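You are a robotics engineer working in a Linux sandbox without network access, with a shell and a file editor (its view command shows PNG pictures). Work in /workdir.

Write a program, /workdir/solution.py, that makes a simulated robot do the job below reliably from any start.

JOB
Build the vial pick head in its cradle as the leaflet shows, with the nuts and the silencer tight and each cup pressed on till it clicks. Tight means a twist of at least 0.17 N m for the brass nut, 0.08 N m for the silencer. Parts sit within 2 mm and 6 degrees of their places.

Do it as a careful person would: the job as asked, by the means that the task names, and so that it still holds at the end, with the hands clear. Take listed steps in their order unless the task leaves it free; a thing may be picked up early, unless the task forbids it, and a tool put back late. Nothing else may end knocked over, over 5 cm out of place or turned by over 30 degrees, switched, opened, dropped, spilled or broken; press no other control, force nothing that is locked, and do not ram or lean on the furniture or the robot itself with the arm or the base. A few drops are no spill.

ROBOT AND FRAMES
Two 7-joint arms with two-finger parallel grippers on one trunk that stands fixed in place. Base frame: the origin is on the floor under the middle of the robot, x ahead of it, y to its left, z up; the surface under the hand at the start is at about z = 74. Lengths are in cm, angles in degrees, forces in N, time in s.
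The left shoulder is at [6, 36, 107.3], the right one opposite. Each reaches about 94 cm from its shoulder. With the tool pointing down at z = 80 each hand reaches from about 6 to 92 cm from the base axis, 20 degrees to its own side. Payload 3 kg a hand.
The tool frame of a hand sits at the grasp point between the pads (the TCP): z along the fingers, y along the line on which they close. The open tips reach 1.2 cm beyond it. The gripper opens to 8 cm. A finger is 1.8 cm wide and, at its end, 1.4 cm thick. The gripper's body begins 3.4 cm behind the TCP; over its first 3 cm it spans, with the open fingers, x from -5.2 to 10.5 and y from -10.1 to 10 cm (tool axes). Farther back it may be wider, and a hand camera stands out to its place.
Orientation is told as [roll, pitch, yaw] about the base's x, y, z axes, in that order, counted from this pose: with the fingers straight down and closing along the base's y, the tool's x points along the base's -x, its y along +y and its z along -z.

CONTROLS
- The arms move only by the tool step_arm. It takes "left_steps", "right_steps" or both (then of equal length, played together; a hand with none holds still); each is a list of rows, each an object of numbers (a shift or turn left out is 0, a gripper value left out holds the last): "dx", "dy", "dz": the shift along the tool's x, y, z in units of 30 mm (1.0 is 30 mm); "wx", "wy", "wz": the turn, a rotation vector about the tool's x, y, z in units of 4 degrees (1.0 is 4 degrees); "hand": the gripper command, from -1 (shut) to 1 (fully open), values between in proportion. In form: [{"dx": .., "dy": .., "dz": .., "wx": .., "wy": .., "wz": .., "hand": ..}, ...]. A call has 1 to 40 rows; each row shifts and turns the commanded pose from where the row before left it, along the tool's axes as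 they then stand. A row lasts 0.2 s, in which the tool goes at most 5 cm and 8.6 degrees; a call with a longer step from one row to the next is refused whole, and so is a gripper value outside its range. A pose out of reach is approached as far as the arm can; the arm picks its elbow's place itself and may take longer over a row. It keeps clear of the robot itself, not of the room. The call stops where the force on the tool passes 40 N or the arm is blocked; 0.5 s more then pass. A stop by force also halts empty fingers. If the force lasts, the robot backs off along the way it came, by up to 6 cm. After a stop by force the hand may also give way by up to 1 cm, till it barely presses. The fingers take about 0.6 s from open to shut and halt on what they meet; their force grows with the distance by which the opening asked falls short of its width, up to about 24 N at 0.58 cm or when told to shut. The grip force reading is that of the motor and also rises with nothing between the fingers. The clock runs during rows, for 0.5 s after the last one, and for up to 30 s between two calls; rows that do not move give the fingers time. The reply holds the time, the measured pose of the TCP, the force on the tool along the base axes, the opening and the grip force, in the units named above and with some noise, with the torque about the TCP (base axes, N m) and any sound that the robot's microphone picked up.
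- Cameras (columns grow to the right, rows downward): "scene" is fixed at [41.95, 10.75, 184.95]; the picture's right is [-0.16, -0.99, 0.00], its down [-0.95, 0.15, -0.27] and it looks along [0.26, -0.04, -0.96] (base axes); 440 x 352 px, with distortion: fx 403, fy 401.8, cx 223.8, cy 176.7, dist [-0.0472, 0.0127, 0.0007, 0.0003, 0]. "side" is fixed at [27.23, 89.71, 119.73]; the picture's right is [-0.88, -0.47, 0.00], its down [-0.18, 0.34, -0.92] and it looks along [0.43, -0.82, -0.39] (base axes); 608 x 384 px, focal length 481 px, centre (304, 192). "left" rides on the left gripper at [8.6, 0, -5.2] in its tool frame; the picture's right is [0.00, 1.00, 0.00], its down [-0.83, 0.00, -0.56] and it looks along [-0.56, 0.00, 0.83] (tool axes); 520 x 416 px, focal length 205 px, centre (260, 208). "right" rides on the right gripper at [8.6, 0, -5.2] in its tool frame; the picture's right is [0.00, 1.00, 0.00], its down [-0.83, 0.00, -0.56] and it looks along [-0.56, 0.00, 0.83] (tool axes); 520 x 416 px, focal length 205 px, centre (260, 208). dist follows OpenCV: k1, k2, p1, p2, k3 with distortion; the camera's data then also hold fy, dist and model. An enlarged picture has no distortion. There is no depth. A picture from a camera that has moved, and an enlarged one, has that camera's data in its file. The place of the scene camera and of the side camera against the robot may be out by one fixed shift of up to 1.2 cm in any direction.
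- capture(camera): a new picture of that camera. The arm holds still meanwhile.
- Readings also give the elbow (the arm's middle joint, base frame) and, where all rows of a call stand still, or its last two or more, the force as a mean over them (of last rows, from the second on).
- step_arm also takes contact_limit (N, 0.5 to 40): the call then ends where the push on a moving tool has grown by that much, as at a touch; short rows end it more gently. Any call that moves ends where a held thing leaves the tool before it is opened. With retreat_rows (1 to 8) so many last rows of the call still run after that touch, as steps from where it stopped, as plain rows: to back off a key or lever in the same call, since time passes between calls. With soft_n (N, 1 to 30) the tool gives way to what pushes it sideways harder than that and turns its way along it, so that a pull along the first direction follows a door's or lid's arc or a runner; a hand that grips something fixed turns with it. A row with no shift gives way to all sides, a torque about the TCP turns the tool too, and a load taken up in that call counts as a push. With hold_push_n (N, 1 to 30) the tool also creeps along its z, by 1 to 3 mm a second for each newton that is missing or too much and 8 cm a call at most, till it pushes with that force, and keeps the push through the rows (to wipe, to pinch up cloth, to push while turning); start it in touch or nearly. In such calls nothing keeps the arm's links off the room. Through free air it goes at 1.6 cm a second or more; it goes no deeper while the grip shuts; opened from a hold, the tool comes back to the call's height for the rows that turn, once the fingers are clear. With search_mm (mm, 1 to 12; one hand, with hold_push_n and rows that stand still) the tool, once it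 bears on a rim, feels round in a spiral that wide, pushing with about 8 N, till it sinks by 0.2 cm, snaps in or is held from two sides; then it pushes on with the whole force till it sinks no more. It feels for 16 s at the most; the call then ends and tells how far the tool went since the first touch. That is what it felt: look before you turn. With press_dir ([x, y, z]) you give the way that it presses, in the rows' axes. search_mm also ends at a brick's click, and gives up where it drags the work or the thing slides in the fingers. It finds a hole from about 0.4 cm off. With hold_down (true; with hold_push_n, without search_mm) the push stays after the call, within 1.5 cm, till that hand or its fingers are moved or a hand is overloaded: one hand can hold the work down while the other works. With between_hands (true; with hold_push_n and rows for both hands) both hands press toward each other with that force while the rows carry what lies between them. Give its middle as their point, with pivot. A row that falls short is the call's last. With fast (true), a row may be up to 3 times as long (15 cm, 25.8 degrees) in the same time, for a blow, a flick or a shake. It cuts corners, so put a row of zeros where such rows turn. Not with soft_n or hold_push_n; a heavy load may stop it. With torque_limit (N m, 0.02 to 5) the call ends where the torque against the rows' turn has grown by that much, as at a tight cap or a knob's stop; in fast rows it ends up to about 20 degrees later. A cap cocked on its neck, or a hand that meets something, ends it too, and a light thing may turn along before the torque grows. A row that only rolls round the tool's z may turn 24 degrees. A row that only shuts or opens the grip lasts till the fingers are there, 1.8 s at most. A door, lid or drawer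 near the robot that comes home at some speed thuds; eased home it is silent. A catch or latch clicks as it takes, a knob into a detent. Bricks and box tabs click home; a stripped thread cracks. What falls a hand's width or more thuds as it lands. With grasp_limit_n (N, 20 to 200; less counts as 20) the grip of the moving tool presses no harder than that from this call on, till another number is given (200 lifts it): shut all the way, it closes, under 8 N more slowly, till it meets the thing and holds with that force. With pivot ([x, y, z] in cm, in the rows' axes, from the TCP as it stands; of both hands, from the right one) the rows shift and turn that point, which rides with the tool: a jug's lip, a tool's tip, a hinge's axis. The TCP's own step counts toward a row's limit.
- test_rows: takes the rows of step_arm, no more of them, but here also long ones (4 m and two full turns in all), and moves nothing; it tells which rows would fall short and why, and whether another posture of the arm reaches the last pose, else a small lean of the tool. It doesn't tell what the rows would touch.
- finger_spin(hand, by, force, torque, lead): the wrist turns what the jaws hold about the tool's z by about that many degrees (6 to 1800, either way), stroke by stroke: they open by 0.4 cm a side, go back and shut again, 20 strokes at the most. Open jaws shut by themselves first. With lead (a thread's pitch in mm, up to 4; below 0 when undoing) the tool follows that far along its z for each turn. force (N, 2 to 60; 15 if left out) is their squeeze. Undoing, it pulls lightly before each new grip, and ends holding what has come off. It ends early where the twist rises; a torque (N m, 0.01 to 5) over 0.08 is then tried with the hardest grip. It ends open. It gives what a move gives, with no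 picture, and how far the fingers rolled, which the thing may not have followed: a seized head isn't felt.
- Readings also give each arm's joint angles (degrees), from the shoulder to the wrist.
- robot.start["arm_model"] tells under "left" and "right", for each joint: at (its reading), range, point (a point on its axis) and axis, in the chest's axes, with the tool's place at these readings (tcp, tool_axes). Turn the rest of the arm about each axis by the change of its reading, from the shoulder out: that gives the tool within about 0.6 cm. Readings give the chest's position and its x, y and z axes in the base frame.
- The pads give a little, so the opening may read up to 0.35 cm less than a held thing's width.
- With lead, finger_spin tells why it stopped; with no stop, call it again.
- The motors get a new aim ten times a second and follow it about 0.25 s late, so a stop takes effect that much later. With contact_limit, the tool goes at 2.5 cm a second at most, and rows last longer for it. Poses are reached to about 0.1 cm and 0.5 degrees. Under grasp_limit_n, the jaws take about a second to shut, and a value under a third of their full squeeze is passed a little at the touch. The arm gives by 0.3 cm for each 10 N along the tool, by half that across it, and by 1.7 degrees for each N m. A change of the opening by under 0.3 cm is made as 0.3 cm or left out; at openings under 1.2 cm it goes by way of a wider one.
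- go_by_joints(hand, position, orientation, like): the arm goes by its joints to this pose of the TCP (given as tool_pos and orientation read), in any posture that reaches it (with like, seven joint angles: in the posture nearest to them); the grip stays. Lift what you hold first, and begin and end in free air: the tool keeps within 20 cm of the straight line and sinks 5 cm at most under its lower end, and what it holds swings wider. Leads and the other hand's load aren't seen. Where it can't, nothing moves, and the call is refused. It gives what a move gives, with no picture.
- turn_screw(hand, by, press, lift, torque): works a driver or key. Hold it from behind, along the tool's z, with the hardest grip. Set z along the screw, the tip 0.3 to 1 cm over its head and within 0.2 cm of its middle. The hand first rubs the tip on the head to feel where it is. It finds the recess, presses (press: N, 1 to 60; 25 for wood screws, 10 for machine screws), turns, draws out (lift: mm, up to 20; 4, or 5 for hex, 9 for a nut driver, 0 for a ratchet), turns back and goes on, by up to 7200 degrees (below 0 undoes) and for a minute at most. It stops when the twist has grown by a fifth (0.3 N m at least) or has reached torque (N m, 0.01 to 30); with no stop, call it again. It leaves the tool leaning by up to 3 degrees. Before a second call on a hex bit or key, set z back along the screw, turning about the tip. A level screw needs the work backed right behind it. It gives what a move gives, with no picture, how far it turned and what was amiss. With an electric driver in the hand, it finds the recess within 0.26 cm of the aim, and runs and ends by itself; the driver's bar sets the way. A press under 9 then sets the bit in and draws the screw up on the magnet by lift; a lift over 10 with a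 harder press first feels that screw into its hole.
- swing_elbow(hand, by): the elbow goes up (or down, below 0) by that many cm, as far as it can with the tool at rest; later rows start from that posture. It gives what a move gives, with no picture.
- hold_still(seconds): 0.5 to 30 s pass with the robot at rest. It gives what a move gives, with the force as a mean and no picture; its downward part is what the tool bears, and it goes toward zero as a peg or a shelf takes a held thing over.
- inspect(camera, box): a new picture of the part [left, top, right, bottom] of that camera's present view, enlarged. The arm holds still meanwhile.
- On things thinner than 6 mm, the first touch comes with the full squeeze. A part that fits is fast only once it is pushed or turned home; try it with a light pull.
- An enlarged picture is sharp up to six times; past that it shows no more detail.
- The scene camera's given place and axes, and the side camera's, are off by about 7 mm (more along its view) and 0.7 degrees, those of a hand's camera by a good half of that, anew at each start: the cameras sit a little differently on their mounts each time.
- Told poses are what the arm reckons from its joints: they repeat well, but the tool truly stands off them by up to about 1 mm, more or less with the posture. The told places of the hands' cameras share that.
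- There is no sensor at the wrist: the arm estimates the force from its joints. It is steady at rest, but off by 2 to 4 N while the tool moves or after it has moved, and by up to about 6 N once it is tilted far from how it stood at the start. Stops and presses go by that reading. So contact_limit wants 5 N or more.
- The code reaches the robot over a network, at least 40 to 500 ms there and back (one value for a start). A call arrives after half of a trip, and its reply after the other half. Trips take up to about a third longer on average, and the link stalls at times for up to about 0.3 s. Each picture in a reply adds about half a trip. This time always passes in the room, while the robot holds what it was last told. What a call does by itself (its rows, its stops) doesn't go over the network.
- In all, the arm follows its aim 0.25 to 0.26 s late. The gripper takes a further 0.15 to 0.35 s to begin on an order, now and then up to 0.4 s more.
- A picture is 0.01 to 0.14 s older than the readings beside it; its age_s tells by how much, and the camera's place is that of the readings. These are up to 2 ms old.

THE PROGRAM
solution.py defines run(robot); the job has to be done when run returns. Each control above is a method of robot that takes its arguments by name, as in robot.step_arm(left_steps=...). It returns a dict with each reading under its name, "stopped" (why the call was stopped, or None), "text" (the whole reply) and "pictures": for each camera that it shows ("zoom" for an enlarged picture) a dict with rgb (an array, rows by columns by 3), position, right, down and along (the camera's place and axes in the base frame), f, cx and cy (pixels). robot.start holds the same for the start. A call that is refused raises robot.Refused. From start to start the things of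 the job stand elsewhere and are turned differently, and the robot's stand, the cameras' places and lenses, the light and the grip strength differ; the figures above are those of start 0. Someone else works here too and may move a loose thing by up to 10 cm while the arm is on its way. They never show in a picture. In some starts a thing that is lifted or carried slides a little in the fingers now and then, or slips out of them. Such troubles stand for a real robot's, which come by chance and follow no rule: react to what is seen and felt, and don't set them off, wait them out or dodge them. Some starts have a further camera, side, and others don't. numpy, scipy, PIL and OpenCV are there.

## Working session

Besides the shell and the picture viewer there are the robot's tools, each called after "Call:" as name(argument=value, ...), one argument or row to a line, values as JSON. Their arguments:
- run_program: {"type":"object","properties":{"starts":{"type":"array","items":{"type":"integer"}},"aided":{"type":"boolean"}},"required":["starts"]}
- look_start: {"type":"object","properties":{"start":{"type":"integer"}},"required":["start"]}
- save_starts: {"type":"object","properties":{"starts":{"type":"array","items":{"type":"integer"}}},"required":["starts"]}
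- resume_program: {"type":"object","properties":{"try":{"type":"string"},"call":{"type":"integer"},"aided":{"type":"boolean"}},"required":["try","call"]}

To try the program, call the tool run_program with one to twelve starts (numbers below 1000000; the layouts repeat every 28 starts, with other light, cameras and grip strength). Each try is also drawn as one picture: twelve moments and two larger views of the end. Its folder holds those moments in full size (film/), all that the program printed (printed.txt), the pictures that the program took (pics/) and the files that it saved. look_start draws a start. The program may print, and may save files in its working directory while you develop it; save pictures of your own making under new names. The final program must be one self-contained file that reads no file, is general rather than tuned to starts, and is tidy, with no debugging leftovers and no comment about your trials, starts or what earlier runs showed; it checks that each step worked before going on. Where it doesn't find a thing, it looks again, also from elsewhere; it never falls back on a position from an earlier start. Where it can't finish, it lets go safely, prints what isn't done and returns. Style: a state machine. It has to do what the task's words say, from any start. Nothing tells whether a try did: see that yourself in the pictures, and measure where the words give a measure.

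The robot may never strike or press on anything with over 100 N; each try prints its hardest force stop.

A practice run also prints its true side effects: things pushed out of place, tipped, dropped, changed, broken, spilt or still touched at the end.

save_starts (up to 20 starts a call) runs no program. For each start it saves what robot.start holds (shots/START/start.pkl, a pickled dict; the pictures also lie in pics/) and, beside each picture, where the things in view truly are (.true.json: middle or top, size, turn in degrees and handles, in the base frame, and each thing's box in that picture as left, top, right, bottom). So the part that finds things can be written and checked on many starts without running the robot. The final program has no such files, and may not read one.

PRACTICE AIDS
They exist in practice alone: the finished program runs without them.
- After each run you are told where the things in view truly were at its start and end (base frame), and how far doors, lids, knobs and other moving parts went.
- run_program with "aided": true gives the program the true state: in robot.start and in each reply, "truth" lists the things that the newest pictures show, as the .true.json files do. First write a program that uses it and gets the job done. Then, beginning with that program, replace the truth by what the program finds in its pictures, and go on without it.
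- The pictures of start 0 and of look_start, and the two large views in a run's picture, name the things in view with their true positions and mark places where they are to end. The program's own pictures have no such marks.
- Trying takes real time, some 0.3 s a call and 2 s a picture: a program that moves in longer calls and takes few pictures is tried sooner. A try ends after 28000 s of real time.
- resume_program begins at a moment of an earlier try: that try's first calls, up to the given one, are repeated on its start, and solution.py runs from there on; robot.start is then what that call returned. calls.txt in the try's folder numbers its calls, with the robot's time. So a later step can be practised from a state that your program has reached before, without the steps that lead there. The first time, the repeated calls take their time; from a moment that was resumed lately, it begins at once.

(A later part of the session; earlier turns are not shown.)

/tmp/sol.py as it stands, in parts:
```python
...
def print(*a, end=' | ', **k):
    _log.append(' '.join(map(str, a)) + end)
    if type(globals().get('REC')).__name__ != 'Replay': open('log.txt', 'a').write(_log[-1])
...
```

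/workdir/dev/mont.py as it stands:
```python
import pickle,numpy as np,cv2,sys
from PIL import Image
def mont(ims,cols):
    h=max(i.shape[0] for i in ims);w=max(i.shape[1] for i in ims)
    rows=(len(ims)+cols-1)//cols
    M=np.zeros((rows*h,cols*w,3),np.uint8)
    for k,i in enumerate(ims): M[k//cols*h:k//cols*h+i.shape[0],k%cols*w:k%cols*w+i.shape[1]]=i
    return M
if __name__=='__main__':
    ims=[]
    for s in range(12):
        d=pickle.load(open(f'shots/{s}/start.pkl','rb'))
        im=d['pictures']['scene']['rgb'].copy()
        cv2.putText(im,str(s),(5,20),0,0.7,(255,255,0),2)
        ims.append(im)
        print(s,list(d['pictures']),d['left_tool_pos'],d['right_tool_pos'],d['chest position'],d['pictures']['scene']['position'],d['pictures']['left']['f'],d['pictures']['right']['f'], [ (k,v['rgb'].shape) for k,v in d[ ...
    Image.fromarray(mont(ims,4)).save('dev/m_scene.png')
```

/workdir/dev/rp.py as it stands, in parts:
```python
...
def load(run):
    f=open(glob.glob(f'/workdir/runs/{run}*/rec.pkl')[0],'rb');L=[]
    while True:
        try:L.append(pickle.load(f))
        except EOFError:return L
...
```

```bash
cd /workdir && ls runs | tail -8; cat runs/019_start7/log.txt | cut -c1-700; cat dev/cl; cat dev/rp.py; cat dev/ed.py; cat dev/fits.py
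```

```text
015_start0
015_start7
016_start0
017_start0
018_start0
018_start7
019_start0
019_start7
[0 0s calibrate] [57 90s survey] 
[71 97s gather] [77 115s relay] hold [-0.05 -0.02  0.07] 0.0 1.0 | [84 128s survey] 
[84 128s gather] [90 140s relay] hold [-0.05 -0.01  0.07] 0.4 0.99 | [97 153s survey] 
[97 153s gather] gather: the right arm was stopped: stopped in row 1 (right hand): the held thing left the tool; the commanded pose is now the measured one | [103 164s recover] [104 166s relay] hold [-0.04 -0.02  0.06] 0.1 0.97 | [111 178s survey] 
[111 178s gather] [117 190s relay] hold [-0.04 -0.02  0.05] 0.0 0.97 | [124 202s survey] 
[124 202s gather] [130 213s relay] hold [-0.03 -0.02  0.06] 0.1 0.89 | [137 226s survey] 
[137 226s gather] [143 238s relay] hold [-0.06 -0.01  0.04] 0.0 1.0 | [150 251s survey] 
[150 251s gather] [156 263s relay] hold [-0.01 -0.01  0.05] 0.2 0.97 | [163 276s survey] 
[163 276s gather] [170 295s relay] hold [-0.01  0.01  0.08] 0.2 0.47 | [177 310s survey] 
[177 310s gather] 
[177 310s fetch] [184 328s insert] hold [-0.01 -0.01  0.02] 0.1 0.91 | mouth [-0.   -0.01  0.  ] | short 0.01 | [191 343s confirm] confirm stem 5.0 [ 0.03 -0.02  0.01] 0.9 | 
[192 343s fetch] [198 356s insert] hold [ 0.01 -0.    0.01] 0.5 0.89 | mouth [-0.01  0.01  0.  ] | short 0.02 | [205 371s confirm] confirm stem 2.5 [ 0.02 -0.02 -0.01] 0.9 | 
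[206 371s fetch] [212 384s insert] hold [-0.01 -0.01  0.01] 0.4 0.86 | mouth [-0.02  0.01  0.  ] | short 1.18 | short 0.02 | [221 408s confirm] confirm stem 0.0 [-0.07 -0.02  0.02] 0.85 | 
[222 408s fetch] [228 420s insert] hold [ 0.01 -0.01  0.02] 0.5 0.87 | mouth [-0.08  0.02  0.  ] | short -0.02 | [235 436s confirm] confirm stem -2.5 [-0.04 -0.02 -0.01] 0.87 | 
[236 436s fetch] [242 448s insert] hold [ 0.01 -0.01 -0.  ] 0.2 0.92 | mouth [-0.06  0.    0.  ] | short -0.0 | [249 464s confirm] confirm stem -5.0 [-0.06 -0.02  0.01] 0.86 | 
[250 464s fetch] [254 479s survey] 
[256 482s gather] 
[256 482s fetch] [263 495s insert] plate [ 0.02 -0.01  0.  ] [ 0.   -1.    0.01] 1.0 | short 0.01 | [270 510s confirm] confirm keeper plate 0.0 [ 0.06 -0.02 -0.01] 0.74 | 
[271 510s fetch] [277 522s insert] hold [-0.01 -0.01 -0.  ] 0.3 0.99 | mouth [-0.04  0.02  0.  ] | short 0.77 | [282 532s fasten] spin 1040.0 None [77.    2.91 82.51]  | spin 900.0 None [76.93  2.96 82.38]  | spin 435.0 the twist at the wrist rose to the torque asked for [76.98  2.95 82.35]  | [287 714s confirm] confirm nut 9.0 [-0.04 -0.02 -0.04] 0.78 | 
[288 714s fetch] [294 726s insert] hold [ 0.01 -0.    0.01] 0.2 0.98 | mouth [-0.07 -0.01  0.  ] | short 0.59 | [299 737s fasten] spin 1030.0 None [77.07 21.   82.3 ]  | spin 900.0 None [77.04 20.96 82.03]  | spin 236.0 the twist at the wrist rose to the torque asked for [76.99 20.97 82.04]  | [304 897s confirm] confirm nut -9.0 [-0.06  0.01 -0.06] 0.73 | 
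[305 897s fetch] [311 909s relay] hold [-0.03  0.   -0.  ] 0.0 0.99 | [318 921s survey] 
[318 921s gather] 
[318 921s fetch] [325 937s insert] hold [-0.05 -0.02  0.03] 0.1 0.96 | mouth [-0.03  0.02  0.  ] | short 0.21 | [333 951s fasten] spin 1070.0 None [76.97 -1.54 81.51]  | spin 312.0 the twist at the wrist rose to the torque asked for [77.04 -1.52 81.43]  | [337 1052s confirm] confirm silencer 13.4 [-0.01 -0.08 -0.17] 0.99 | 
[338 1052s fetch] [345 1069s insert] hold [-0.04 -0.    0.02] 0.3 1.0 | mouth [-0.01 -0.04  0.  ] | short -0.02 | [352 1084s confirm] confirm spacer 5.0 [ 0.01 -0.03  0.01] 0.79 | 
[353 1084s fetch] [359 1096s insert] hold [-0.03 -0.01  0.04] 0.4 0.95 | mouth [-0.02 -0.03  0.  ] | short -0.02 | [366 1110s confirm] confirm spacer 2.5 [ 0.02 -0.   -0.05] 0.68 | 
[367 1110s fetch] [373 1123s insert] hold [-0.02 -0.01  0.04] 0.5 0.8 | mouth [-0.03 -0.04  0.  ] | short -0.03 | [380 1137s confirm] confirm spacer 0.0 [ 0.   -0.03  0.01] 0.73 | 
[381 1137s fetch] [387 1149s insert] hold [-0.03 -0.01  0.04] 0.6 0.96 | mouth [-0.02 -0.02  0.  ] | short -0.03 | [394 1164s confirm] confirm spacer -2.5 [ 0.01 -0.03  0.01] 0.75 | 
[395 1164s fetch] [401 1177s insert] hold [-0.03 -0.01  0.04] 0.6 0.9 | mouth [-0.01 -0.02  0.  ] | short -0.03 | [411 1196s confirm] confirm spacer -5.0 [ 0.03 -0.02 -0.05] 0.83 | 
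[412 1196s fetch] fetch: the left hand missed a cup | [417 1208s recover] [419 1212s survey] 
[422 1215s gather] 
[422 1215s fetch] [428 1227s insert] hold [-0.01 -0.01  0.04] 0.3 1.0 | mouth [ 0.   -0.06  0.  ] | short 0.09 | [435 1240s fasten] pressed [0.11 0.02 1.19] [-6.9, 0.9, 18.8] snap | [440 1247s confirm] confirm cup 5.0 [-0.   -0.01  0.  ] 1.0 | 
[441 1247s fetch] [447 1258s insert] hold [ 0.01 -0.01  0.06] 0.3 0.99 | mouth [-0.02 -0.    0.  ] | short 0.07 | [454 1272s fasten] pressed [0.06 0.02 1.19] [-5.9, 1.7, 19.9] snap | [459 1279s confirm] confirm cup 2.5 [ 0.01  0.   -0.08] 0.91 | 
[460 1279s fetch] [466 1291s insert] hold [-0.01 -0.01 -0.03] 0.5 0.79 | mouth [-0.01 -0.05  0.  ] | short 0.17 | [473 1304s fasten] pressed [ 0.07 -0.06  1.21] [-6.2, 1.0, 19.4] snap | [478 1311s confirm] confirm cup 0.0 [-0.04 -0.01  0.02] 0.92 | 
[479 1311s fetch] [485 1324s insert] hold [ 0.   -0.01  0.01] 0.4 0.85 | mouth [-0.02 -0.03  0.  ] | short 0.11 | [492 1338s fasten] pressed [0.05 0.02 1.19] [-7.3, 1.2, 20.8] snap | [497 1345s confirm] confirm cup -2.5 [ 0.   -0.01  0.02] 0.91 | 
[498 1345s fetch] [504 1357s insert] hold [ 0.01 -0.01 -0.03] 0.6 0.8 | mouth [ 0.02 -0.01  0.  ] | short 0.09 | [511 1372s fasten] pressed [ 0.19 -0.    1.19] [-5.8, 1.6, 20.2] snap | [516 1379s confirm] confirm cup -5.0 [-0.01 -0.02  0.08] 0.85 | [517 1379s inspect] calls 518 cpu 41 {'step_arm': (325, 1040), 'capture': (14, 18), 'hold_still': (64, 83), 'inspect': (107, 123), 'finger_spin': (8, 924)} | 
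#!/bin/bash
cd /workdir/dev; python3 rp.py $1 -t -n $2 | sed "s/step_a //; s/'left_steps'/L/; s/'right_steps'/R/; s/'contact_limit'/cl/; s/stopped in row [0-9]* (\w* hand)=.*//" | grep -v -e hold_s | cut -c1-${3:-200}
"""offline helpers: load a recorded run; replay the current source on it"""
import pickle,glob,sys,types,numpy as np,cv2
from PIL import Image
sys.path.insert(0,'/workdir/dev')
from mont import mont
np.set_printoptions(precision=2,suppress=True,linewidth=200)
def src(*tails):
    m=types.ModuleType('sol');sys.modules['sol']=m
    code=''.join(open(f).read() for f in sorted(glob.glob('/workdir/dev/src/*.py'))+list(tails))
    open('/tmp/sol.py','w').write(code)
    exec(compile(code,'/tmp/sol.py','exec'),m.__dict__);return m
def dec(r):
    if not isinstance(r,dict): return r
    r=dict(r);r['pictures']={k:dict(v,rgb=cv2.imdecode(v['rgb'],1)) for k,v in r['pictures'].items()};return r
def load(run):
    f=open(glob.glob(f'/workdir/runs/{run}*/rec.pkl')[0],'rb');L=[]
    while True:
        try:L.append(pickle.load(f))
        except EOFError:return L
class End(BaseException):pass
class Replay:
    replay=True
    class Refused(Exception):pass
    def __init__(s,run,stop=None): s.L=load(run);s.start=dec(s.L[0][2]);s.n=0;s.stop=stop;s.truth=s.start.get('truth')
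    def __getattr__(s,name):
        def f(**kw):
            s.n+=1
            if s.n>=len(s.L) or (s.stop and s.n>s.stop): raise End('end')
            n,k,r=s.L[s.n]
            if n!=name: raise End(f'diverged at {s.n}: {name} vs {n}')
            if isinstance(r,str): raise s.Refused(r)
            if r.get('truth'): s.truth=r['truth']
            return dec(r)
        return f
def views(S,run,mounts=None):
    """call number -> View (with .hand, .width)"""
    L=load(run);out={};last=dict(L[0][2])
    for i,(n,k,r) in enumerate(L):
        if not isinstance(r,dict):continue
        last.update(r)
        if n in('capture','inspect') and k['camera'] in('left','right'):
            h=k['camera'];p=list(dec(r)['pictures'].values())[0]
            v=S.View(p,last[h+'_tool_pos'],(mounts or {}).get(h,np.zeros(6)),last[h+'_gripper_width']);v.hand=h;v.truth=last.get('truth');out[i]=v
    return out
def img(v,gain=1.0): return np.clip(v.rgb*gain,0,255).astype(np.uint8).copy()
def dots(im,px,col=(255,0,0),r=0):
    for u in np.atleast_2d(px):
        if np.isfinite(u).all() and abs(u).max()<5000:
            if r: cv2.circle(im,(int(u[0]),int(u[1])),r,col,1)
            elif 0<=u[0]<im.shape[1] and 0<=u[1]<im.shape[0]: im[int(u[1]),int(u[0])]=col
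def draw_part(S,im,v,part,col=(255,0,0)):
    p,n,b=S.outline(part,v);dots(im,v.project(part.foot+p@part.frame.T),col)
def save(ims,cols,labels=None,rot=True,scale=1,out='/workdir/dev/m.png'):
    o=[]
    for i,im in enumerate(ims):
        im=(im[::-1,::-1] if rot else im).copy()
        if scale!=1: im=cv2.resize(im,None,fx=scale,fy=scale,interpolation=cv2.INTER_AREA if scale<1 else cv2.INTER_CUBIC)
        if labels: cv2.putText(im,str(labels[i]),(3,14),0,0.45,(255,255,0),1)
        o.append(im)
    Image.fromarray(mont(o,cols)).save(out)
if __name__=='__main__':
    import argparse
    a=argparse.ArgumentParser();a.add_argument('run');a.add_argument('-c',type=int,default=3);a.add_argument('-n',default='0-9999');a.add_argument('-s',type=float,default=.8);a.add_argument('-t',action='store_true');a=a.parse_args()
    want=[]
    for t in a.n.split(','):
        x,_,y=t.partition('-');want+=range(int(x),int(y or x)+1)
    L=load(a.run)
    if a.t:
        for i in want:
            if i>=len(L):break
            n,k,r=L[i]
            if isinstance(r,str): print(i,n,'REFUSED',r[:150]);continue
            h='left' if 'left_steps' in k or k.get('hand')=='left' or k.get('camera')=='left' else 'right' if 'right_steps' in k or 'hand' in k or 'camera' in k else h if i and 'h' in dir() else 'left'
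            kk={x:(len(y) if x.endswith('steps') else y) for x,y in k.items() if x not in('box','camera','seconds')}
            if 'time_s' in r and h+'_tool_pos' in r: print(i,'%.0fs'%r['time_s'],n[:6],kk,r[h+'_tool_pos'],r[h+'_orientation'],'F',r[h+'_force'],'w',r[h+'_gripper_width'],r[h+'_grip_force'],(r['stopped'] or '')[:60],*[f'{x}={y}' for x,y in r.items() if not x.startswith(('left','right','chest')) and x not in('stopped','text','time_s','pictures','truth','arm_model')])
            else: print(i,n,kk)
    else:
        ims=[(i,list(dec(L[i][2])['pictures'].values())[0]['rgb']) for i in want if 0<i<len(L) and L[i][0] in('capture','inspect') and isinstance(L[i][2],dict)]
        print([i for i,_ in ims]);save([m for _,m in ims],a.c,[i for i,_ in ims],scale=a.s)
def sub(p,*pairs):
    p='/workdir/dev/src/'+p;s=open(p).read()
    for a,b in pairs:
        assert s.count(a)==1,(p,a,s.count(a))
        s=s.replace(a,b)
    open(p,'w').write(s)
"""usage: fits.py RUN tail calls [cols] [scale]: replay and draw the fits made at these calls"""
from rp import *
import io,contextlib
run,tail=sys.argv[1:3];want=[]
for t in sys.argv[3].split(','):
    x,_,y=t.partition('-');want+=range(int(x),int(y or x)+1)
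S=src("/workdir/dev/rec.py",*tail.split(","));R=Replay(run,max(want))
try:
    with contextlib.redirect_stdout(io.StringIO()) as o:S.run(R)
except End as e:print(e)
D={}
for n,v,g,p,share in S.FITS:
    if n in want:
        im,l=D.setdefault(n,[img(v,1.2),str(n)]);draw_part(S,im,v,p,(255,0,0) if share>.6 else (0,255,255));D[n][1]+=' %s %.2f'%(p.shape.name[:4],share)
save([d[0] for d in D.values()],int(sys.argv[4]) if len(sys.argv)>4 else 3,[d[1] for d in D.values()],scale=float(sys.argv[5]) if len(sys.argv)>5 else 1)
```

```bash
cd /workdir/dev && ./cl 019_start7 405-450
```

```text
405 1186s {L: 4} [77.08, 17.01, 84.53] [0.0, 0.2, -90.1] F [1.4, -0.9, 0.8] w 1.83 41.0 
406 1188s {L: 1} [76.93, 16.96, 84.44] [0.0, 0.2, -90.1] F [1.5, -0.6, 0.5] w 1.83 41.1 
407 1188s {L: 1} [77.05, 16.92, 84.55] [0.0, 0.2, -90.1] F [0.9, -0.5, 0.4] w 1.83 41.3 
408 1189s {L: 1} [77.08, 17.02, 84.44] [0.0, 0.2, -90.1] F [0.6, -0.9, 1.0] w 1.83 40.8 
409 1193s {L: 13, cl: 8} [77.06, 17.0, 81.56] [0.0, 0.1, -90.1] F [-2.1, 0.2, 6.4] w 1.83 40.9 
410 1195s {L: 1} [77.05, 16.99, 81.56] [0.0, 0.2, -90.1] F [-0.1, -0.8, 0.5] w 3.13 0.1 
411 1196s {L: 5} [77.06, 17.01, 84.72] [0.0, 0.2, -90.1] F [0.8, 0.2, -0.9] w 3.13 0.0 
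412 inspect {}
413 1201s {L: 16} [65.04, 12.48, 79.99] [0.0, 0.0, -39.8] F [0.2, -0.3, 0.3] w 2.83 0.2 
415 inspect {}
416 1206s {L: 15, cl: 9} [65.06, 12.51, 75.49] [0.0, 0.0, -39.8] F [1.0, 0.1, 0.4] w 2.83 0.0 
417 1208s {L: 1} [65.05, 12.55, 75.44] [-0.1, 0.1, -39.8] F [0.8, -0.5, -0.9] w 1.26 0.0 stopped in row 1 (left hand): the held thing left the tool;  
418 1210s {L: 1} [65.03, 12.52, 75.4] [0.0, 0.0, -39.8] F [0.8, -0.3, -0.7] w 2.46 0.0 
419 1212s {L: 5} [65.06, 12.54, 78.42] [0.0, 0.0, -39.8] F [0.3, -0.7, -0.6] w 2.46 0.1 
420 1215s {L: 12} [53.79, 12.58, 98.1] [-0.2, -11.9, 0.0] F [0.9, -0.3, -1.5] w 8.0 0.0 
421 capture {}
422 inspect {}
423 1219s {L: 12} [65.12, 12.53, 79.95] [0.1, 0.1, -40.0] F [0.0, -0.8, -1.0] w 2.79 0.1 
425 inspect {}
426 1225s {L: 15, cl: 9} [65.06, 12.51, 75.45] [0.1, 0.1, -40.0] F [0.0, -1.3, 0.0] w 2.79 0.0 
427 1226s {L: 1} [65.05, 12.51, 75.45] [0.1, 0.1, -40.0] F [-0.1, -1.3, -0.1] w 1.36 2.9 
428 1227s {L: 1} [65.02, 12.51, 76.15] [0.1, 0.1, -40.0] F [0.2, -1.0, -0.8] w 1.39 3.7 
429 1231s {L: 16} [77.04, 7.0, 85.61] [0.2, -0.2, -89.9] F [0.2, -1.5, -0.5] w 1.51 9.1 
431 inspect {}
432 1234s {L: 4} [77.04, 6.92, 84.39] [0.2, -0.2, -89.7] F [-0.3, -1.1, 0.1] w 1.53 12.5 
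433 1237s {L: 7, cl: 6} [77.05, 6.91, 83.37] [0.2, -0.2, -89.7] F [-0.5, -1.0, 0.9] w 1.53 12.6 stopped in row 7 (left hand): the force on the tool changed  
434 1238s {L: 1} [77.05, 6.91, 83.37] [0.2, -0.2, -89.7] F [0.0, -1.0, 0.4] w 2.73 0.1 
435 1240s {L: 5} [77.06, 6.94, 86.89] [0.2, -0.2, -89.7] F [-0.2, 0.1, -1.7] w 2.73 0.2 
436 1241s {L: 1} [77.06, 6.93, 86.87] [0.2, -0.2, -89.7] F [-0.3, 0.1, -1.7] w 0.0 28.2 
437 1242s {L: 1} [77.06, 6.84, 85.57] [-0.3, 0.0, -90.2] F [-0.6, -1.8, -0.2] w 0.0 28.5 
438 1245s {L: 8, cl: 32} [77.16, 6.93, 85.09] [0.0, -0.1, -90.2] F [-6.9, 0.9, 18.8] w 0.0 27.8  heard=snap
439 1246s {L: 1} [77.08, 6.97, 86.38] [0.0, -0.1, -90.2] F [-0.3, -0.4, -0.2] w 3.99 0.1 
440 1247s {L: 1} [77.14, 6.93, 87.55] [0.0, -0.1, -90.2] F [0.1, -0.9, -0.7] w 3.99 0.1 
441 inspect {}
442 1251s {L: 11} [61.97, 3.39, 79.97] [0.1, 0.4, -59.9] F [-0.4, -0.5, 0.2] w 2.79 0.0 
444 inspect {}
445 1256s {L: 15, cl: 9} [62.09, 3.54, 75.38] [0.1, 0.4, -59.9] F [0.2, 0.1, -0.3] w 2.79 0.1 
446 1257s {L: 1} [62.1, 3.53, 75.42] [0.1, 0.4, -59.9] F [0.1, 0.3, 0.2] w 1.39 3.5 
447 1258s {L: 1} [62.05, 3.53, 76.19] [0.1, 0.4, -60.0] F [-0.1, -0.5, -1.8] w 1.39 3.1 
448 1263s {L: 19} [77.09, 9.51, 85.57] [0.0, 0.1, -90.0] F [0.2, 0.1, 0.6] w 1.45 6.0 
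450 inspect {}
```

```bash
cd /workdir/dev && ./cl 019_start7 96-112 | cut -c1-170; ./cl 019_start7 451-516 | grep -v inspect | awk '{print}' | grep -E "w 1\.|heard" | cut -c1-150; echo; cat ../runs/019_start0/log.txt | grep -n "left the tool" | cut -c1-200
```

```text
96 151s {R: 1} [67.92, 6.43, 75.47] [0.0, -0.1, 10.4] F [-0.6, 0.8, 0.3] w 3.13 0.1 
97 153s {R: 5} [67.91, 6.4, 78.95] [0.0, -0.1, 10.4] F [0.3, 0.7, 0.7] w 3.13 0.0 
98 157s {R: 14} [68.44, -24.12, 79.91] [-0.3, 0.0, 10.0] F [-1.6, 2.0, 1.6] w 2.81 0.1 
100 inspect {}
101 163s {R: 15, cl: 9} [68.4, -24.22, 75.43] [-0.3, 0.0, 10.0] F [-0.8, 1.7, 2.3] w 2.81 0.1 
102 164s {R: 1} [68.4, -24.22, 75.44] [-0.3, 0.0, 10.0] F [-1.0, 1.6, 2.3] w 1.41 2.8 
103 164s {R: 1} [68.42, -24.22, 75.82] [-0.3, 0.0, 10.0] F [-0.9, 1.3, 0.5] w 1.39 3.3 stopped in row 1 (right hand): the held thing left the tool; 
104 166s {R: 5} [68.42, -24.18, 78.81] [-0.3, 0.0, 10.0] F [-0.7, 2.4, -1.0] w 1.39 3.4 
105 171s {R: 21} [64.96, 12.46, 78.02] [-0.4, 0.0, 30.0] F [-1.1, 1.1, 0.2] w 1.39 3.9 
106 capture {}
107 inspect {}
108 173s {R: 1} [64.95, 12.35, 76.3] [-0.4, 0.0, 30.0] F [-2.0, 0.0, 0.1] w 1.39 3.4 
109 175s {R: 6, cl: 6} [64.93, 12.48, 75.26] [-0.4, -0.1, 29.9] F [-0.3, -1.3, 4.9] w 1.39 3.9 
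110 177s {R: 1} [64.93, 12.36, 75.23] [-0.3, -0.3, 29.9] F [1.7, -1.3, 4.5] w 2.75 0.0 
111 178s {R: 5} [64.84, 12.5, 78.51] [-0.4, -0.2, 29.9] F [-1.1, 1.0, -0.6] w 2.79 0.0 
112 183s {R: 13} [69.96, -13.33, 79.96] [0.0, 0.0, 20.4] F [-1.2, 0.9, 1.2] w 2.79 0.1 
451 1266s {L: 4} [77.02, 9.47, 84.36] [0.0, 0.1, -90.0] F [0.3, 0.3, 0.6] w 1.53 13.1 
452 1268s {L: 7, cl: 6} [77.08, 9.47, 83.34] [0.1, 0.1, -90.0] F [-1.2, 0.0, 5.3] w 1.53 12.2 
457 1277s {L: 8, cl: 32} [77.14, 9.45, 85.09] [0.2, 0.1, -90.0] F [-5.9, 1.7, 19.9] w 0.0 28.9  heard=snap
465 1290s {L: 1} [59.0, 9.51, 75.43] [0.3, 0.1, -60.0] F [0.2, -1.0, 0.4] w 1.39 3.4 
466 1291s {L: 1} [59.05, 9.53, 76.15] [0.3, 0.1, -60.0] F [0.3, -0.4, 0.0] w 1.39 3.1 
467 1296s {L: 20} [77.12, 11.91, 85.51] [0.0, -0.2, -89.9] F [0.4, -0.1, 0.0] w 1.45 6.1 
470 1299s {L: 4} [77.0, 11.95, 84.29] [-0.1, -0.2, -89.9] F [-0.4, -1.2, -0.3] w 1.53 12.7 
471 1301s {L: 7, cl: 6} [77.06, 11.93, 83.36] [-0.1, -0.1, -89.9] F [-0.3, -1.2, 0.4] w 1.53 13.2 stopped in row 7 (left hand): the force on the tool 
476 1309s {L: 8, cl: 32} [77.11, 11.86, 85.11] [0.3, 0.3, -90.3] F [-6.2, 1.0, 19.4] w 0.0 28.9  heard=snap
484 1323s {L: 1} [65.76, -12.03, 75.42] [-0.2, 0.0, -19.9] F [1.1, -0.4, 0.2] w 1.39 3.1 
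485 1324s {L: 1} [65.73, -11.99, 76.19] [-0.2, 0.0, -19.9] F [0.7, -0.6, -0.7] w 1.39 3.2 
486 1329s {L: 24} [77.02, 14.4, 85.53] [0.1, -0.2, -89.8] F [0.6, 0.2, 0.0] w 1.45 6.2 
489 1333s {L: 4} [76.99, 14.35, 84.38] [0.1, -0.2, -89.8] F [1.0, 0.0, -0.1] w 1.53 12.9 
490 1335s {L: 7, cl: 6} [77.05, 14.34, 83.33] [0.1, -0.1, -89.8] F [0.2, 0.1, 1.7] w 1.53 12.9 stopped in row 7 (left hand): the force on the tool cha
495 1343s {L: 8, cl: 32} [77.1, 14.44, 85.09] [0.3, -0.1, -90.3] F [-7.3, 1.2, 20.8] w 0.0 29.2  heard=snap
503 1356s {L: 1} [62.03, -13.13, 75.42] [0.3, 0.1, -60.0] F [0.5, -1.7, 0.3] w 1.39 3.4 
504 1357s {L: 1} [61.96, -13.17, 76.21] [0.3, 0.1, -60.0] F [0.8, -1.2, -0.7] w 1.39 3.5 
505 1363s {L: 26} [77.05, 17.03, 85.48] [-0.3, -0.2, -89.8] F [-0.2, -1.6, -0.6] w 1.47 7.1 
508 1367s {L: 4} [77.08, 17.0, 84.27] [-0.2, -0.2, -89.8] F [-0.5, -1.1, 0.4] w 1.53 12.6 
509 1369s {L: 7, cl: 6} [77.1, 16.97, 83.27] [-0.3, -0.2, -89.8] F [-0.3, -0.7, 0.5] w 1.53 12.8 stopped in row 7 (left hand): the force on the tool c
514 1377s {L: 8, cl: 32} [77.27, 16.95, 85.09] [0.6, 0.1, -90.3] F [-5.8, 1.6, 20.2] w 0.0 29.0  heard=snap

3:[84 107s gather] gather: the right arm was stopped: stopped in row 1 (right hand): the held thing left the tool; the commanded pose is now the measured one | [90 117s recover] [91 119s relay] hold [
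5:[111 152s gather] gather: the right arm was stopped: stopped in row 1 (right hand): the held thing left the tool; the commanded pose is now the measured one | [117 162s recover] [118 164s relay] hol
29:[418 1117s fetch] fetch: the left arm was stopped: stopped in row 1 (left hand): the held thing left the tool; the commanded pose is now the measured one | [424 1127s recover] [425 1128s insert] ho
```

```bash
cd /workdir && ls runs/019_start7 | grep -v snap_ ; cat runs/019_start7/printed.txt | head -20 | cut -c1-400; cd dev; python3 - <<'E'
from rp import *
L=load('019_start7')
for i,(n,k,r) in enumerate(L):
    if n=='finger_spin':
        print(i,k); print(r['text'][:900].replace('\n',' | '))
        if i>286:break
E
```

```text
calls.txt
film
film.png
log.txt
pics
printed.txt
rec.pkl
solution.py
filled 19 .09 | [511 1372s fasten] pressed [ 0.19 -0.    1.19] [-5.8, 1.6, 20.2] snap | [516 1379s confirm] confirm cup -5.0 [-0.01 -0.02  0.08] 0.85 | [517 1379s inspect] calls 518 cpu 41 {'step_arm': (325, 1040), 'capture': (14, 18), 'hold_still': (64, 83), 'inspect': (107, 123), 'finger_spin': (8, 924)} | 
283 {'hand': 'left', 'by': 1800, 'force': 15, 'torque': 0.25, 'lead': 1.0}
time_s: 594.6 | left_tool_pos: [77.0, 2.91, 82.51] | left_orientation: [-0.3, -0.5, 129.9] | left_force: [0.0, 0.0, 1.3] | left_mean force: [0.08, -0.01, 1.21] | left_wrist_torque: [0.18, 0.15, -0.21] | left_gripper_width: 3.19 | left_grip_force: 0.0 | left_joint angles: [9.3, 67.4, 30.4, 54.0, -31.3, 65.7, -193.8] | left_elbow: [36.82, 26.7, 112.9] | right_tool_pos: [39.97, -39.9, 101.34] | right_orientation: [0.0, 0.2, 24.9] | right_force: [-0.9, 0.8, 0.8] | right_mean force: [-0.93, 0.79, 0.83] | right_wrist_torque: [0.15, -0.13, -0.1] | right_gripper_width: 3.38 | right_grip_force: 0.1 | right_joint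 angles: [7.6, -34.0, -14.5, 159.4, -10.0, 54.3, -23.5] | right_elbow: [-4.68, -39.49, 138.0] | chest position: [-0.0, 0.01, 107.31] | chest axes: [[1.0, 0.0, 0.0], [0.0, 1.0, 0.0], [0.0, 0.0, 1.0]] | fingers rolled: 1040.0 | strokes: 7
284 {'hand': 'left', 'by': 1800, 'force': 15, 'torque': 0.25, 'lead': 1.0}
time_s: 655.2 | left_tool_pos: [76.93, 2.96, 82.38] | left_orientation: [-0.8, -0.5, 129.1] | left_force: [-0.2, -0.2, 0.6] | left_mean force: [-0.29, -0.1, 0.64] | left_wrist_torque: [0.06, -0.11, -0.04] | left_gripper_width: 3.19 | left_grip_force: 0.0 | left_joint angles: [9.5, 66.9, 29.7, 54.8, -31.3, 65.0, -194.5] | left_elbow: [36.79, 26.7, 113.09] | right_tool_pos: [39.97, -39.9, 101.34] | right_orientation: [0.0, 0.2, 24.9] | right_force: [0.3, 0.6, 1.3] | right_mean force: [0.35, 0.8, 1.24] | right_wrist_torque: [0.05, 0.22, -0.13] | right_gripper_width: 3.38 | right_grip_force: 0.0 | right_joint angles: [7.5, -34.0, -14.5, 159.4, -10.0, 54.3, -23.5] | right_elbow: [-4.68, -39.49, 138.0] | chest position: [-0.0, 0.01, 107.31] | chest axes: [[1.0, 0.0, 0.0], [0.0, 1.0, 0.0], [0.0, 0.0, 1.0]] | fingers rolled: 900.0 | strokes: 6
285 {'hand': 'left', 'by': 1800, 'force': 15, 'torque': 0.25, 'lead': 1.0}
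time_s: 711.1 | left_tool_pos: [76.98, 2.95, 82.35] | left_orientation: [0.4, 2.0, -72.1] | left_force: [0.4, -1.2, -1.2] | left_mean force: [0.45, -1.13, -1.17] | left_wrist_torque: [0.17, 0.08, 0.01] | left_gripper_width: 3.19 | left_grip_force: 0.2 | left_joint angles: [21.5, 64.4, 7.2, 53.4, -9.2, 63.8, -43.3] | left_elbow: [35.39, 23.28, 113.6] | right_tool_pos: [39.97, -39.9, 101.34] | right_orientation: [0.0, 0.2, 24.9] | right_force: [-0.6, 1.1, 1.3] | right_mean force: [-0.61, 1.02, 1.18] | right_wrist_torque: [-0.05, 0.15, 0.01] | right_gripper_width: 3.38 | right_grip_force: 0.0 | right_joint angles: [7.5, -34.0, -14.5, 159.4, -10.0, 54.3, -23.5] | right_elbow: [-4.68, -39.49, 138.0] | chest position: [-0.0, 0.01, 107.31] | chest axes: [[1.0, 0.0, 0.0], [0.0, 1.0, 0.0], [0.0, 0.0, 1.0]] | fingers rolled: 435.0 | strokes: 6 | stopped: the twist at the wrist rose to the torque asked for
300 {'hand': 'left', 'by': 1800, 'force': 15, 'torque': 0.25, 'lead': 1.0}
time_s: 798.8 | left_tool_pos: [77.07, 21.0, 82.3] | left_orientation: [-0.2, -0.2, 139.3] | left_force: [-0.3, -0.4, -1.6] | left_mean force: [-0.55, -0.95, -2.12] | left_wrist_torque: [-0.19, 0.1, -0.06] | left_gripper_width: 3.25 | left_grip_force: 0.1 | left_joint angles: [-13.8, 56.2, 35.0, 79.6, -35.7, 55.5, -191.0] | left_elbow: [36.3, 38.49, 119.3] | right_tool_pos: [39.97, -39.9, 101.34] | right_orientation: [0.0, 0.2, 24.9] | right_force: [-2.0, 0.2, 1.7] | right_mean force: [-2.13, 0.3, 1.59] | right_wrist_torque: [0.06, -0.14, -0.07] | right_gripper_width: 3.38 | right_grip_force: 0.1 | right_joint angles: [7.5, -34.0, -14.4, 159.4, -10.0, 54.3, -23.5] | right_elbow: [-4.68, -39.49, 138.0] | chest position: [-0.0, 0.01, 107.31] | chest axes: [[1.0, 0.0, 0.0], [0.0, 1.0, 0.0], [0.0, 0.0, 1.0]] |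 fingers rolled: 1030.0 | strokes: 7
```

```bash
cd /workdir/dev && python3 - <<'E'
from rp import *
import glob,os
for d in sorted(glob.glob('/workdir/runs/01[3-9]*')):
    r=os.path.basename(d)
    try:L=load(r)
    except Exception as e: print(r,e);continue
    print(r,len(L))
    for i,(n,k,x) in enumerate(L):
        if isinstance(x,dict) and 'left the tool' in (x.get('stopped') or ''):
            h='left' if 'left_steps' in k else 'right'
            print('   ',i,x['time_s'],x['stopped'][:32],len(k[h+'_steps']),x[h+'_tool_pos'],x[h+'_gripper_width'],x[h+'_grip_force'],x.get('heard'))
E
./cl 019_start0 86-93 150; ./cl 019_start0 421-427 150
```

```text
013_start0 113
014_start0 27
015_start0 79
    78 95.3 stopped in row 10 (right hand):  27 [67.85, -26.5, 79.14] 0.0 19.1 None
015_start7 99
016_start0 1
017_start0 144
    110 598.9 stopped in row 1 (left hand): th 1 [60.37, -10.55, 75.88] 1.05 24.3 None
018_start0 122
018_start7 135
019_start0 500
    90 117.3 stopped in row 1 (right hand): t 1 [70.47, -28.06, 75.72] 1.05 24.3 None
    116 161.8 stopped in row 1 (right hand): t 1 [76.42, -22.56, 75.33] 1.36 2.1 None
    117 162.4 stopped in row 1 (right hand): t 1 [76.42, -22.56, 76.16] 1.36 2.6 None
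    404 1097.7 stopped in row 1 (left hand): th 1 [67.94, 6.42, 75.62] 1.29 5.6 None
    424 1126.9 stopped in row 1 (left hand): th 1 [67.76, 0.44, 75.94] 1.36 2.7 None
    483 1213.5 stopped in row 1 (left hand): th 1 [60.33, -10.53, 75.24] 1.09 24.0 None
019_start7 519
    103 164.4 stopped in row 1 (right hand): t 1 [68.42, -24.22, 75.82] 1.39 3.3 None
    417 1208.4 stopped in row 1 (left hand): th 1 [65.05, 12.55, 75.44] 1.26 0.0 None
87 inspect {}
88 116s {R: 14, cl: 9} [70.46, -28.08, 75.34] [0.2, 0.0, 9.9] F [0.4, 2.2, 1.0] w 2.73 0.1 
89 117s {R: 1} [70.46, -28.06, 75.35] [0.2, 0.0, 9.9] F [0.3, 2.3, 1.0] w 1.33 9.2 
90 117s {R: 1} [70.47, -28.06, 75.72] [0.2, -0.1, 9.9] F [0.0, 1.8, 0.9] w 1.05 24.3 stopped in row 1 (right hand): the held thing left the tool; 
91 119s {R: 5} [70.46, -28.05, 78.69] [0.2, 0.0, 9.9] F [-0.3, 0.9, -1.4] w 1.05 24.1 
92 124s {R: 20} [67.89, 6.53, 77.97] [0.3, -0.1, 9.9] F [1.4, 0.7, -0.7] w 1.05 24.5 
93 capture {}
421 inspect {}
422 1125s {L: 14, cl: 9} [67.77, 0.43, 75.33] [-0.1, 0.0, -20.1] F [0.2, -0.1, -0.3] w 2.81 0.0 
423 1126s {L: 1} [67.77, 0.44, 75.33] [-0.2, 0.0, -20.1] F [0.2, -0.3, 0.0] w 1.29 8.4 
424 1127s {L: 1} [67.76, 0.44, 75.94] [-0.2, 0.0, -20.1] F [0.6, -0.3, -0.8] w 1.36 2.7 stopped in row 1 (left hand): the held thing left the tool;  
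425 1128s {L: 5} [67.75, 0.47, 78.95] [-0.2, 0.0, -20.1] F [0.2, 0.3, -1.9] w 1.36 3.6 
426 1133s {L: 20} [76.9, 9.52, 85.42] [-0.1, 0.2, -89.7] F [1.1, 0.2, -0.6] w 1.44 4.7 
```

```bash
cd /workdir && grep -o "hold \[[^|]*" runs/019_start0/log.txt | tr '\n' ';'; echo; cd dev; ./cl 015_start0 66-78 170; head -c 1500 ../runs/019_start0/log.txt; grep -n "def travel" -A14 ../runs/015_start0/solution.py | head -50 | grep -n "over" | head
```

```text
hold [-0.03  0.01 -0.01] 0.0 1.0 ;hold [-0.02  0.01 -0.  ] 0.1 0.93 ;hold [ 0.01  0.01 -0.01] 0.1 0.99 ;hold [-0.02  0.01  0.06] 0.0 0.96 ;hold [-0.03  0.01 -0.06] 0.0 0.92 ;hold [ 0.   -0.01 -0.04] 0.0 0.99 ;hold [-0.02  0.01 -0.02] 0.0 0.99 ;hold [ 0.   -0.02  0.  ] 0.5 0.91 ;hold [ 0.01 -0.01 -0.  ] 0.4 0.88 ;hold [ 0.   -0.01 -0.01] 0.6 0.91 ;hold [-0.   -0.01 -0.01] 0.5 0.88 ;hold [ 0.   -0.02  0.  ] 0.1 0.89 ;hold [0.01 0.   0.01] 0.0 0.99 ;hold [ 0.   -0.01 -0.02] 0.6 0.97 ;hold [-0.03 -0.   -0.02] 0.1 0.96 ;hold [-0.02  0.   -0.04] 0.5 0.95 ;hold [-0.03 -0.01  0.01] 0.1 0.99 ;hold [-0.03 -0.01  0.01] 0.2 0.94 ;hold [-0.03 -0.02 -0.  ] 0.6 0.8 ;hold [-0.02 -0.01  0.03] 0.2 0.86 ;hold [-0.03 -0.01 -0.  ] 0.1 0.87 ;hold [-0.04 -0.01 -0.04] 0.4 0.98 ;hold [-0.   -0.01 -0.06] 0.2 0.96 ;hold [ 0.01 -0.02  0.01] 0.4 0.79 ;hold [-0.01 -0.02 -0.08] 0.3 0.83 ;hold [-0.   -0.01  0.01] 0.5 0.79 ;
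66 inspect {}
67 inspect {}
68 inspect {}
69 inspect {}
70 inspect {}
71 inspect {}
72 86s {R: 10} [69.02, -36.3, 79.98] [-0.1, 0.2, -0.4] F [0.5, 0.5, 0.5] w 3.08 0.0 
74 inspect {}
75 91s {R: 15, cl: 9} [69.15, -36.0, 75.38] [-0.1, 0.2, -0.4] F [0.2, 0.2, 0.9] w 3.08 0.1 
76 92s {R: 1} [69.14, -36.0, 75.38] [-0.1, 0.2, -0.4] F [0.2, 0.2, 1.0] w 1.83 24.2 
77 93s {R: 1} [69.13, -36.01, 76.19] [-0.1, 0.2, -0.4] F [1.7, -0.6, -1.4] w 1.83 24.6 
78 95s {R: 27} [67.85, -26.5, 79.14] [-0.2, 0.2, -0.4] F [0.8, 0.1, -0.1] w 0.0 19.1 stopped in row 10 (right hand): the held thing left the tool 
[0 0s calibrate] [57 76s survey] 
[71 82s gather] [77 96s relay] hold [-0.03  0.01 -0.01] 0.0 1.0 | [84 107s survey] 
[84 107s gather] gather: the right arm was stopped: stopped in row 1 (right hand): the held thing left the tool; the commanded pose is now the measured one | [90 117s recover] [91 119s relay] hold [-0.02  0.01 -0.  ] 0.1 0.93 | [98 129s survey] 
[98 129s gather] [104 140s relay] hold [ 0.01  0.01 -0.01] 0.1 0.99 | [111 152s survey] 
[111 152s gather] gather: the right arm was stopped: stopped in row 1 (right hand): the held thing left the tool; the commanded pose is now the measured one | [117 162s recover] [118 164s relay] hold [-0.02  0.01  0.06] 0.0 0.96 | [125 174s survey] 
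[125 174s gather] [131 184s relay] hold [-0.03  0.01 -0.06] 0.0 0.92 | [138 194s survey] 
[138 194s gather] [144 205s relay] hold [ 0.   -0.01 -0.04] 0.0 0.99 | [151 217s survey] 
[151 217s gather] [157 229s relay] hold [-0.02  0.01 -0.02] 0.0 0.99 | [164 241s survey] 
[164 241s gather] 
[164 241s fetch] [171 257s insert] hold [ 0.   -0.02  0.  ] 0.5 0.91 | mouth [-0.    0.04  0.  ] | short 0.01 | [178 270s confirm] confirm stem 5.0 [ 0.02 -0.01 -0.01] 0.9 | 
[179 270s fetch] [185 282s insert] hold [ 0.01 -0.01 -0.  ] 0.4 0.88 | mouth [0.01 0.03 0.  ] | short 0.03 | [194 297s confirm] confirm stem 2.5 [ 0.04 -0.   -0.02] 0.9 | 
[195 297s fetch] [201 309s insert] hold [ 0.   -0.01 -0.01] 0.6 0.91 | mouth [0.03 0.03 0.  ] | short 1.14 | short -0.0 | [210 329s confirm] confirm stem 0.0 [-01:725:    def travel(self, pos, axes, over, width=None):
2:726-        """Goes to a pose by rising, crossing no lower than `over`, and sinking."""
4:728-        if self.pos[2] < over - 0.3:
5:729-            poses.append((self.within_reach(at_height(self.pos, over), self.axes, 0.0), self.axes))
6:730-        if pos[2] < over - 0.3:
7:731-            poses.append((self.within_reach(at_height(pos, over), axes, 0.0), axes))
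11:735-        """Corrects the pose till a point of the tool's frame is over its place."""
18:972-        """Takes a hand to a pose, over whatever stands on the way, once the other one is out of it."""
20:974-        over = self.bench + 16
26:980-            over = 1.5 + max(points[gaps < span + 2, 2].max(initial=self.bench + 1) + hang,
```

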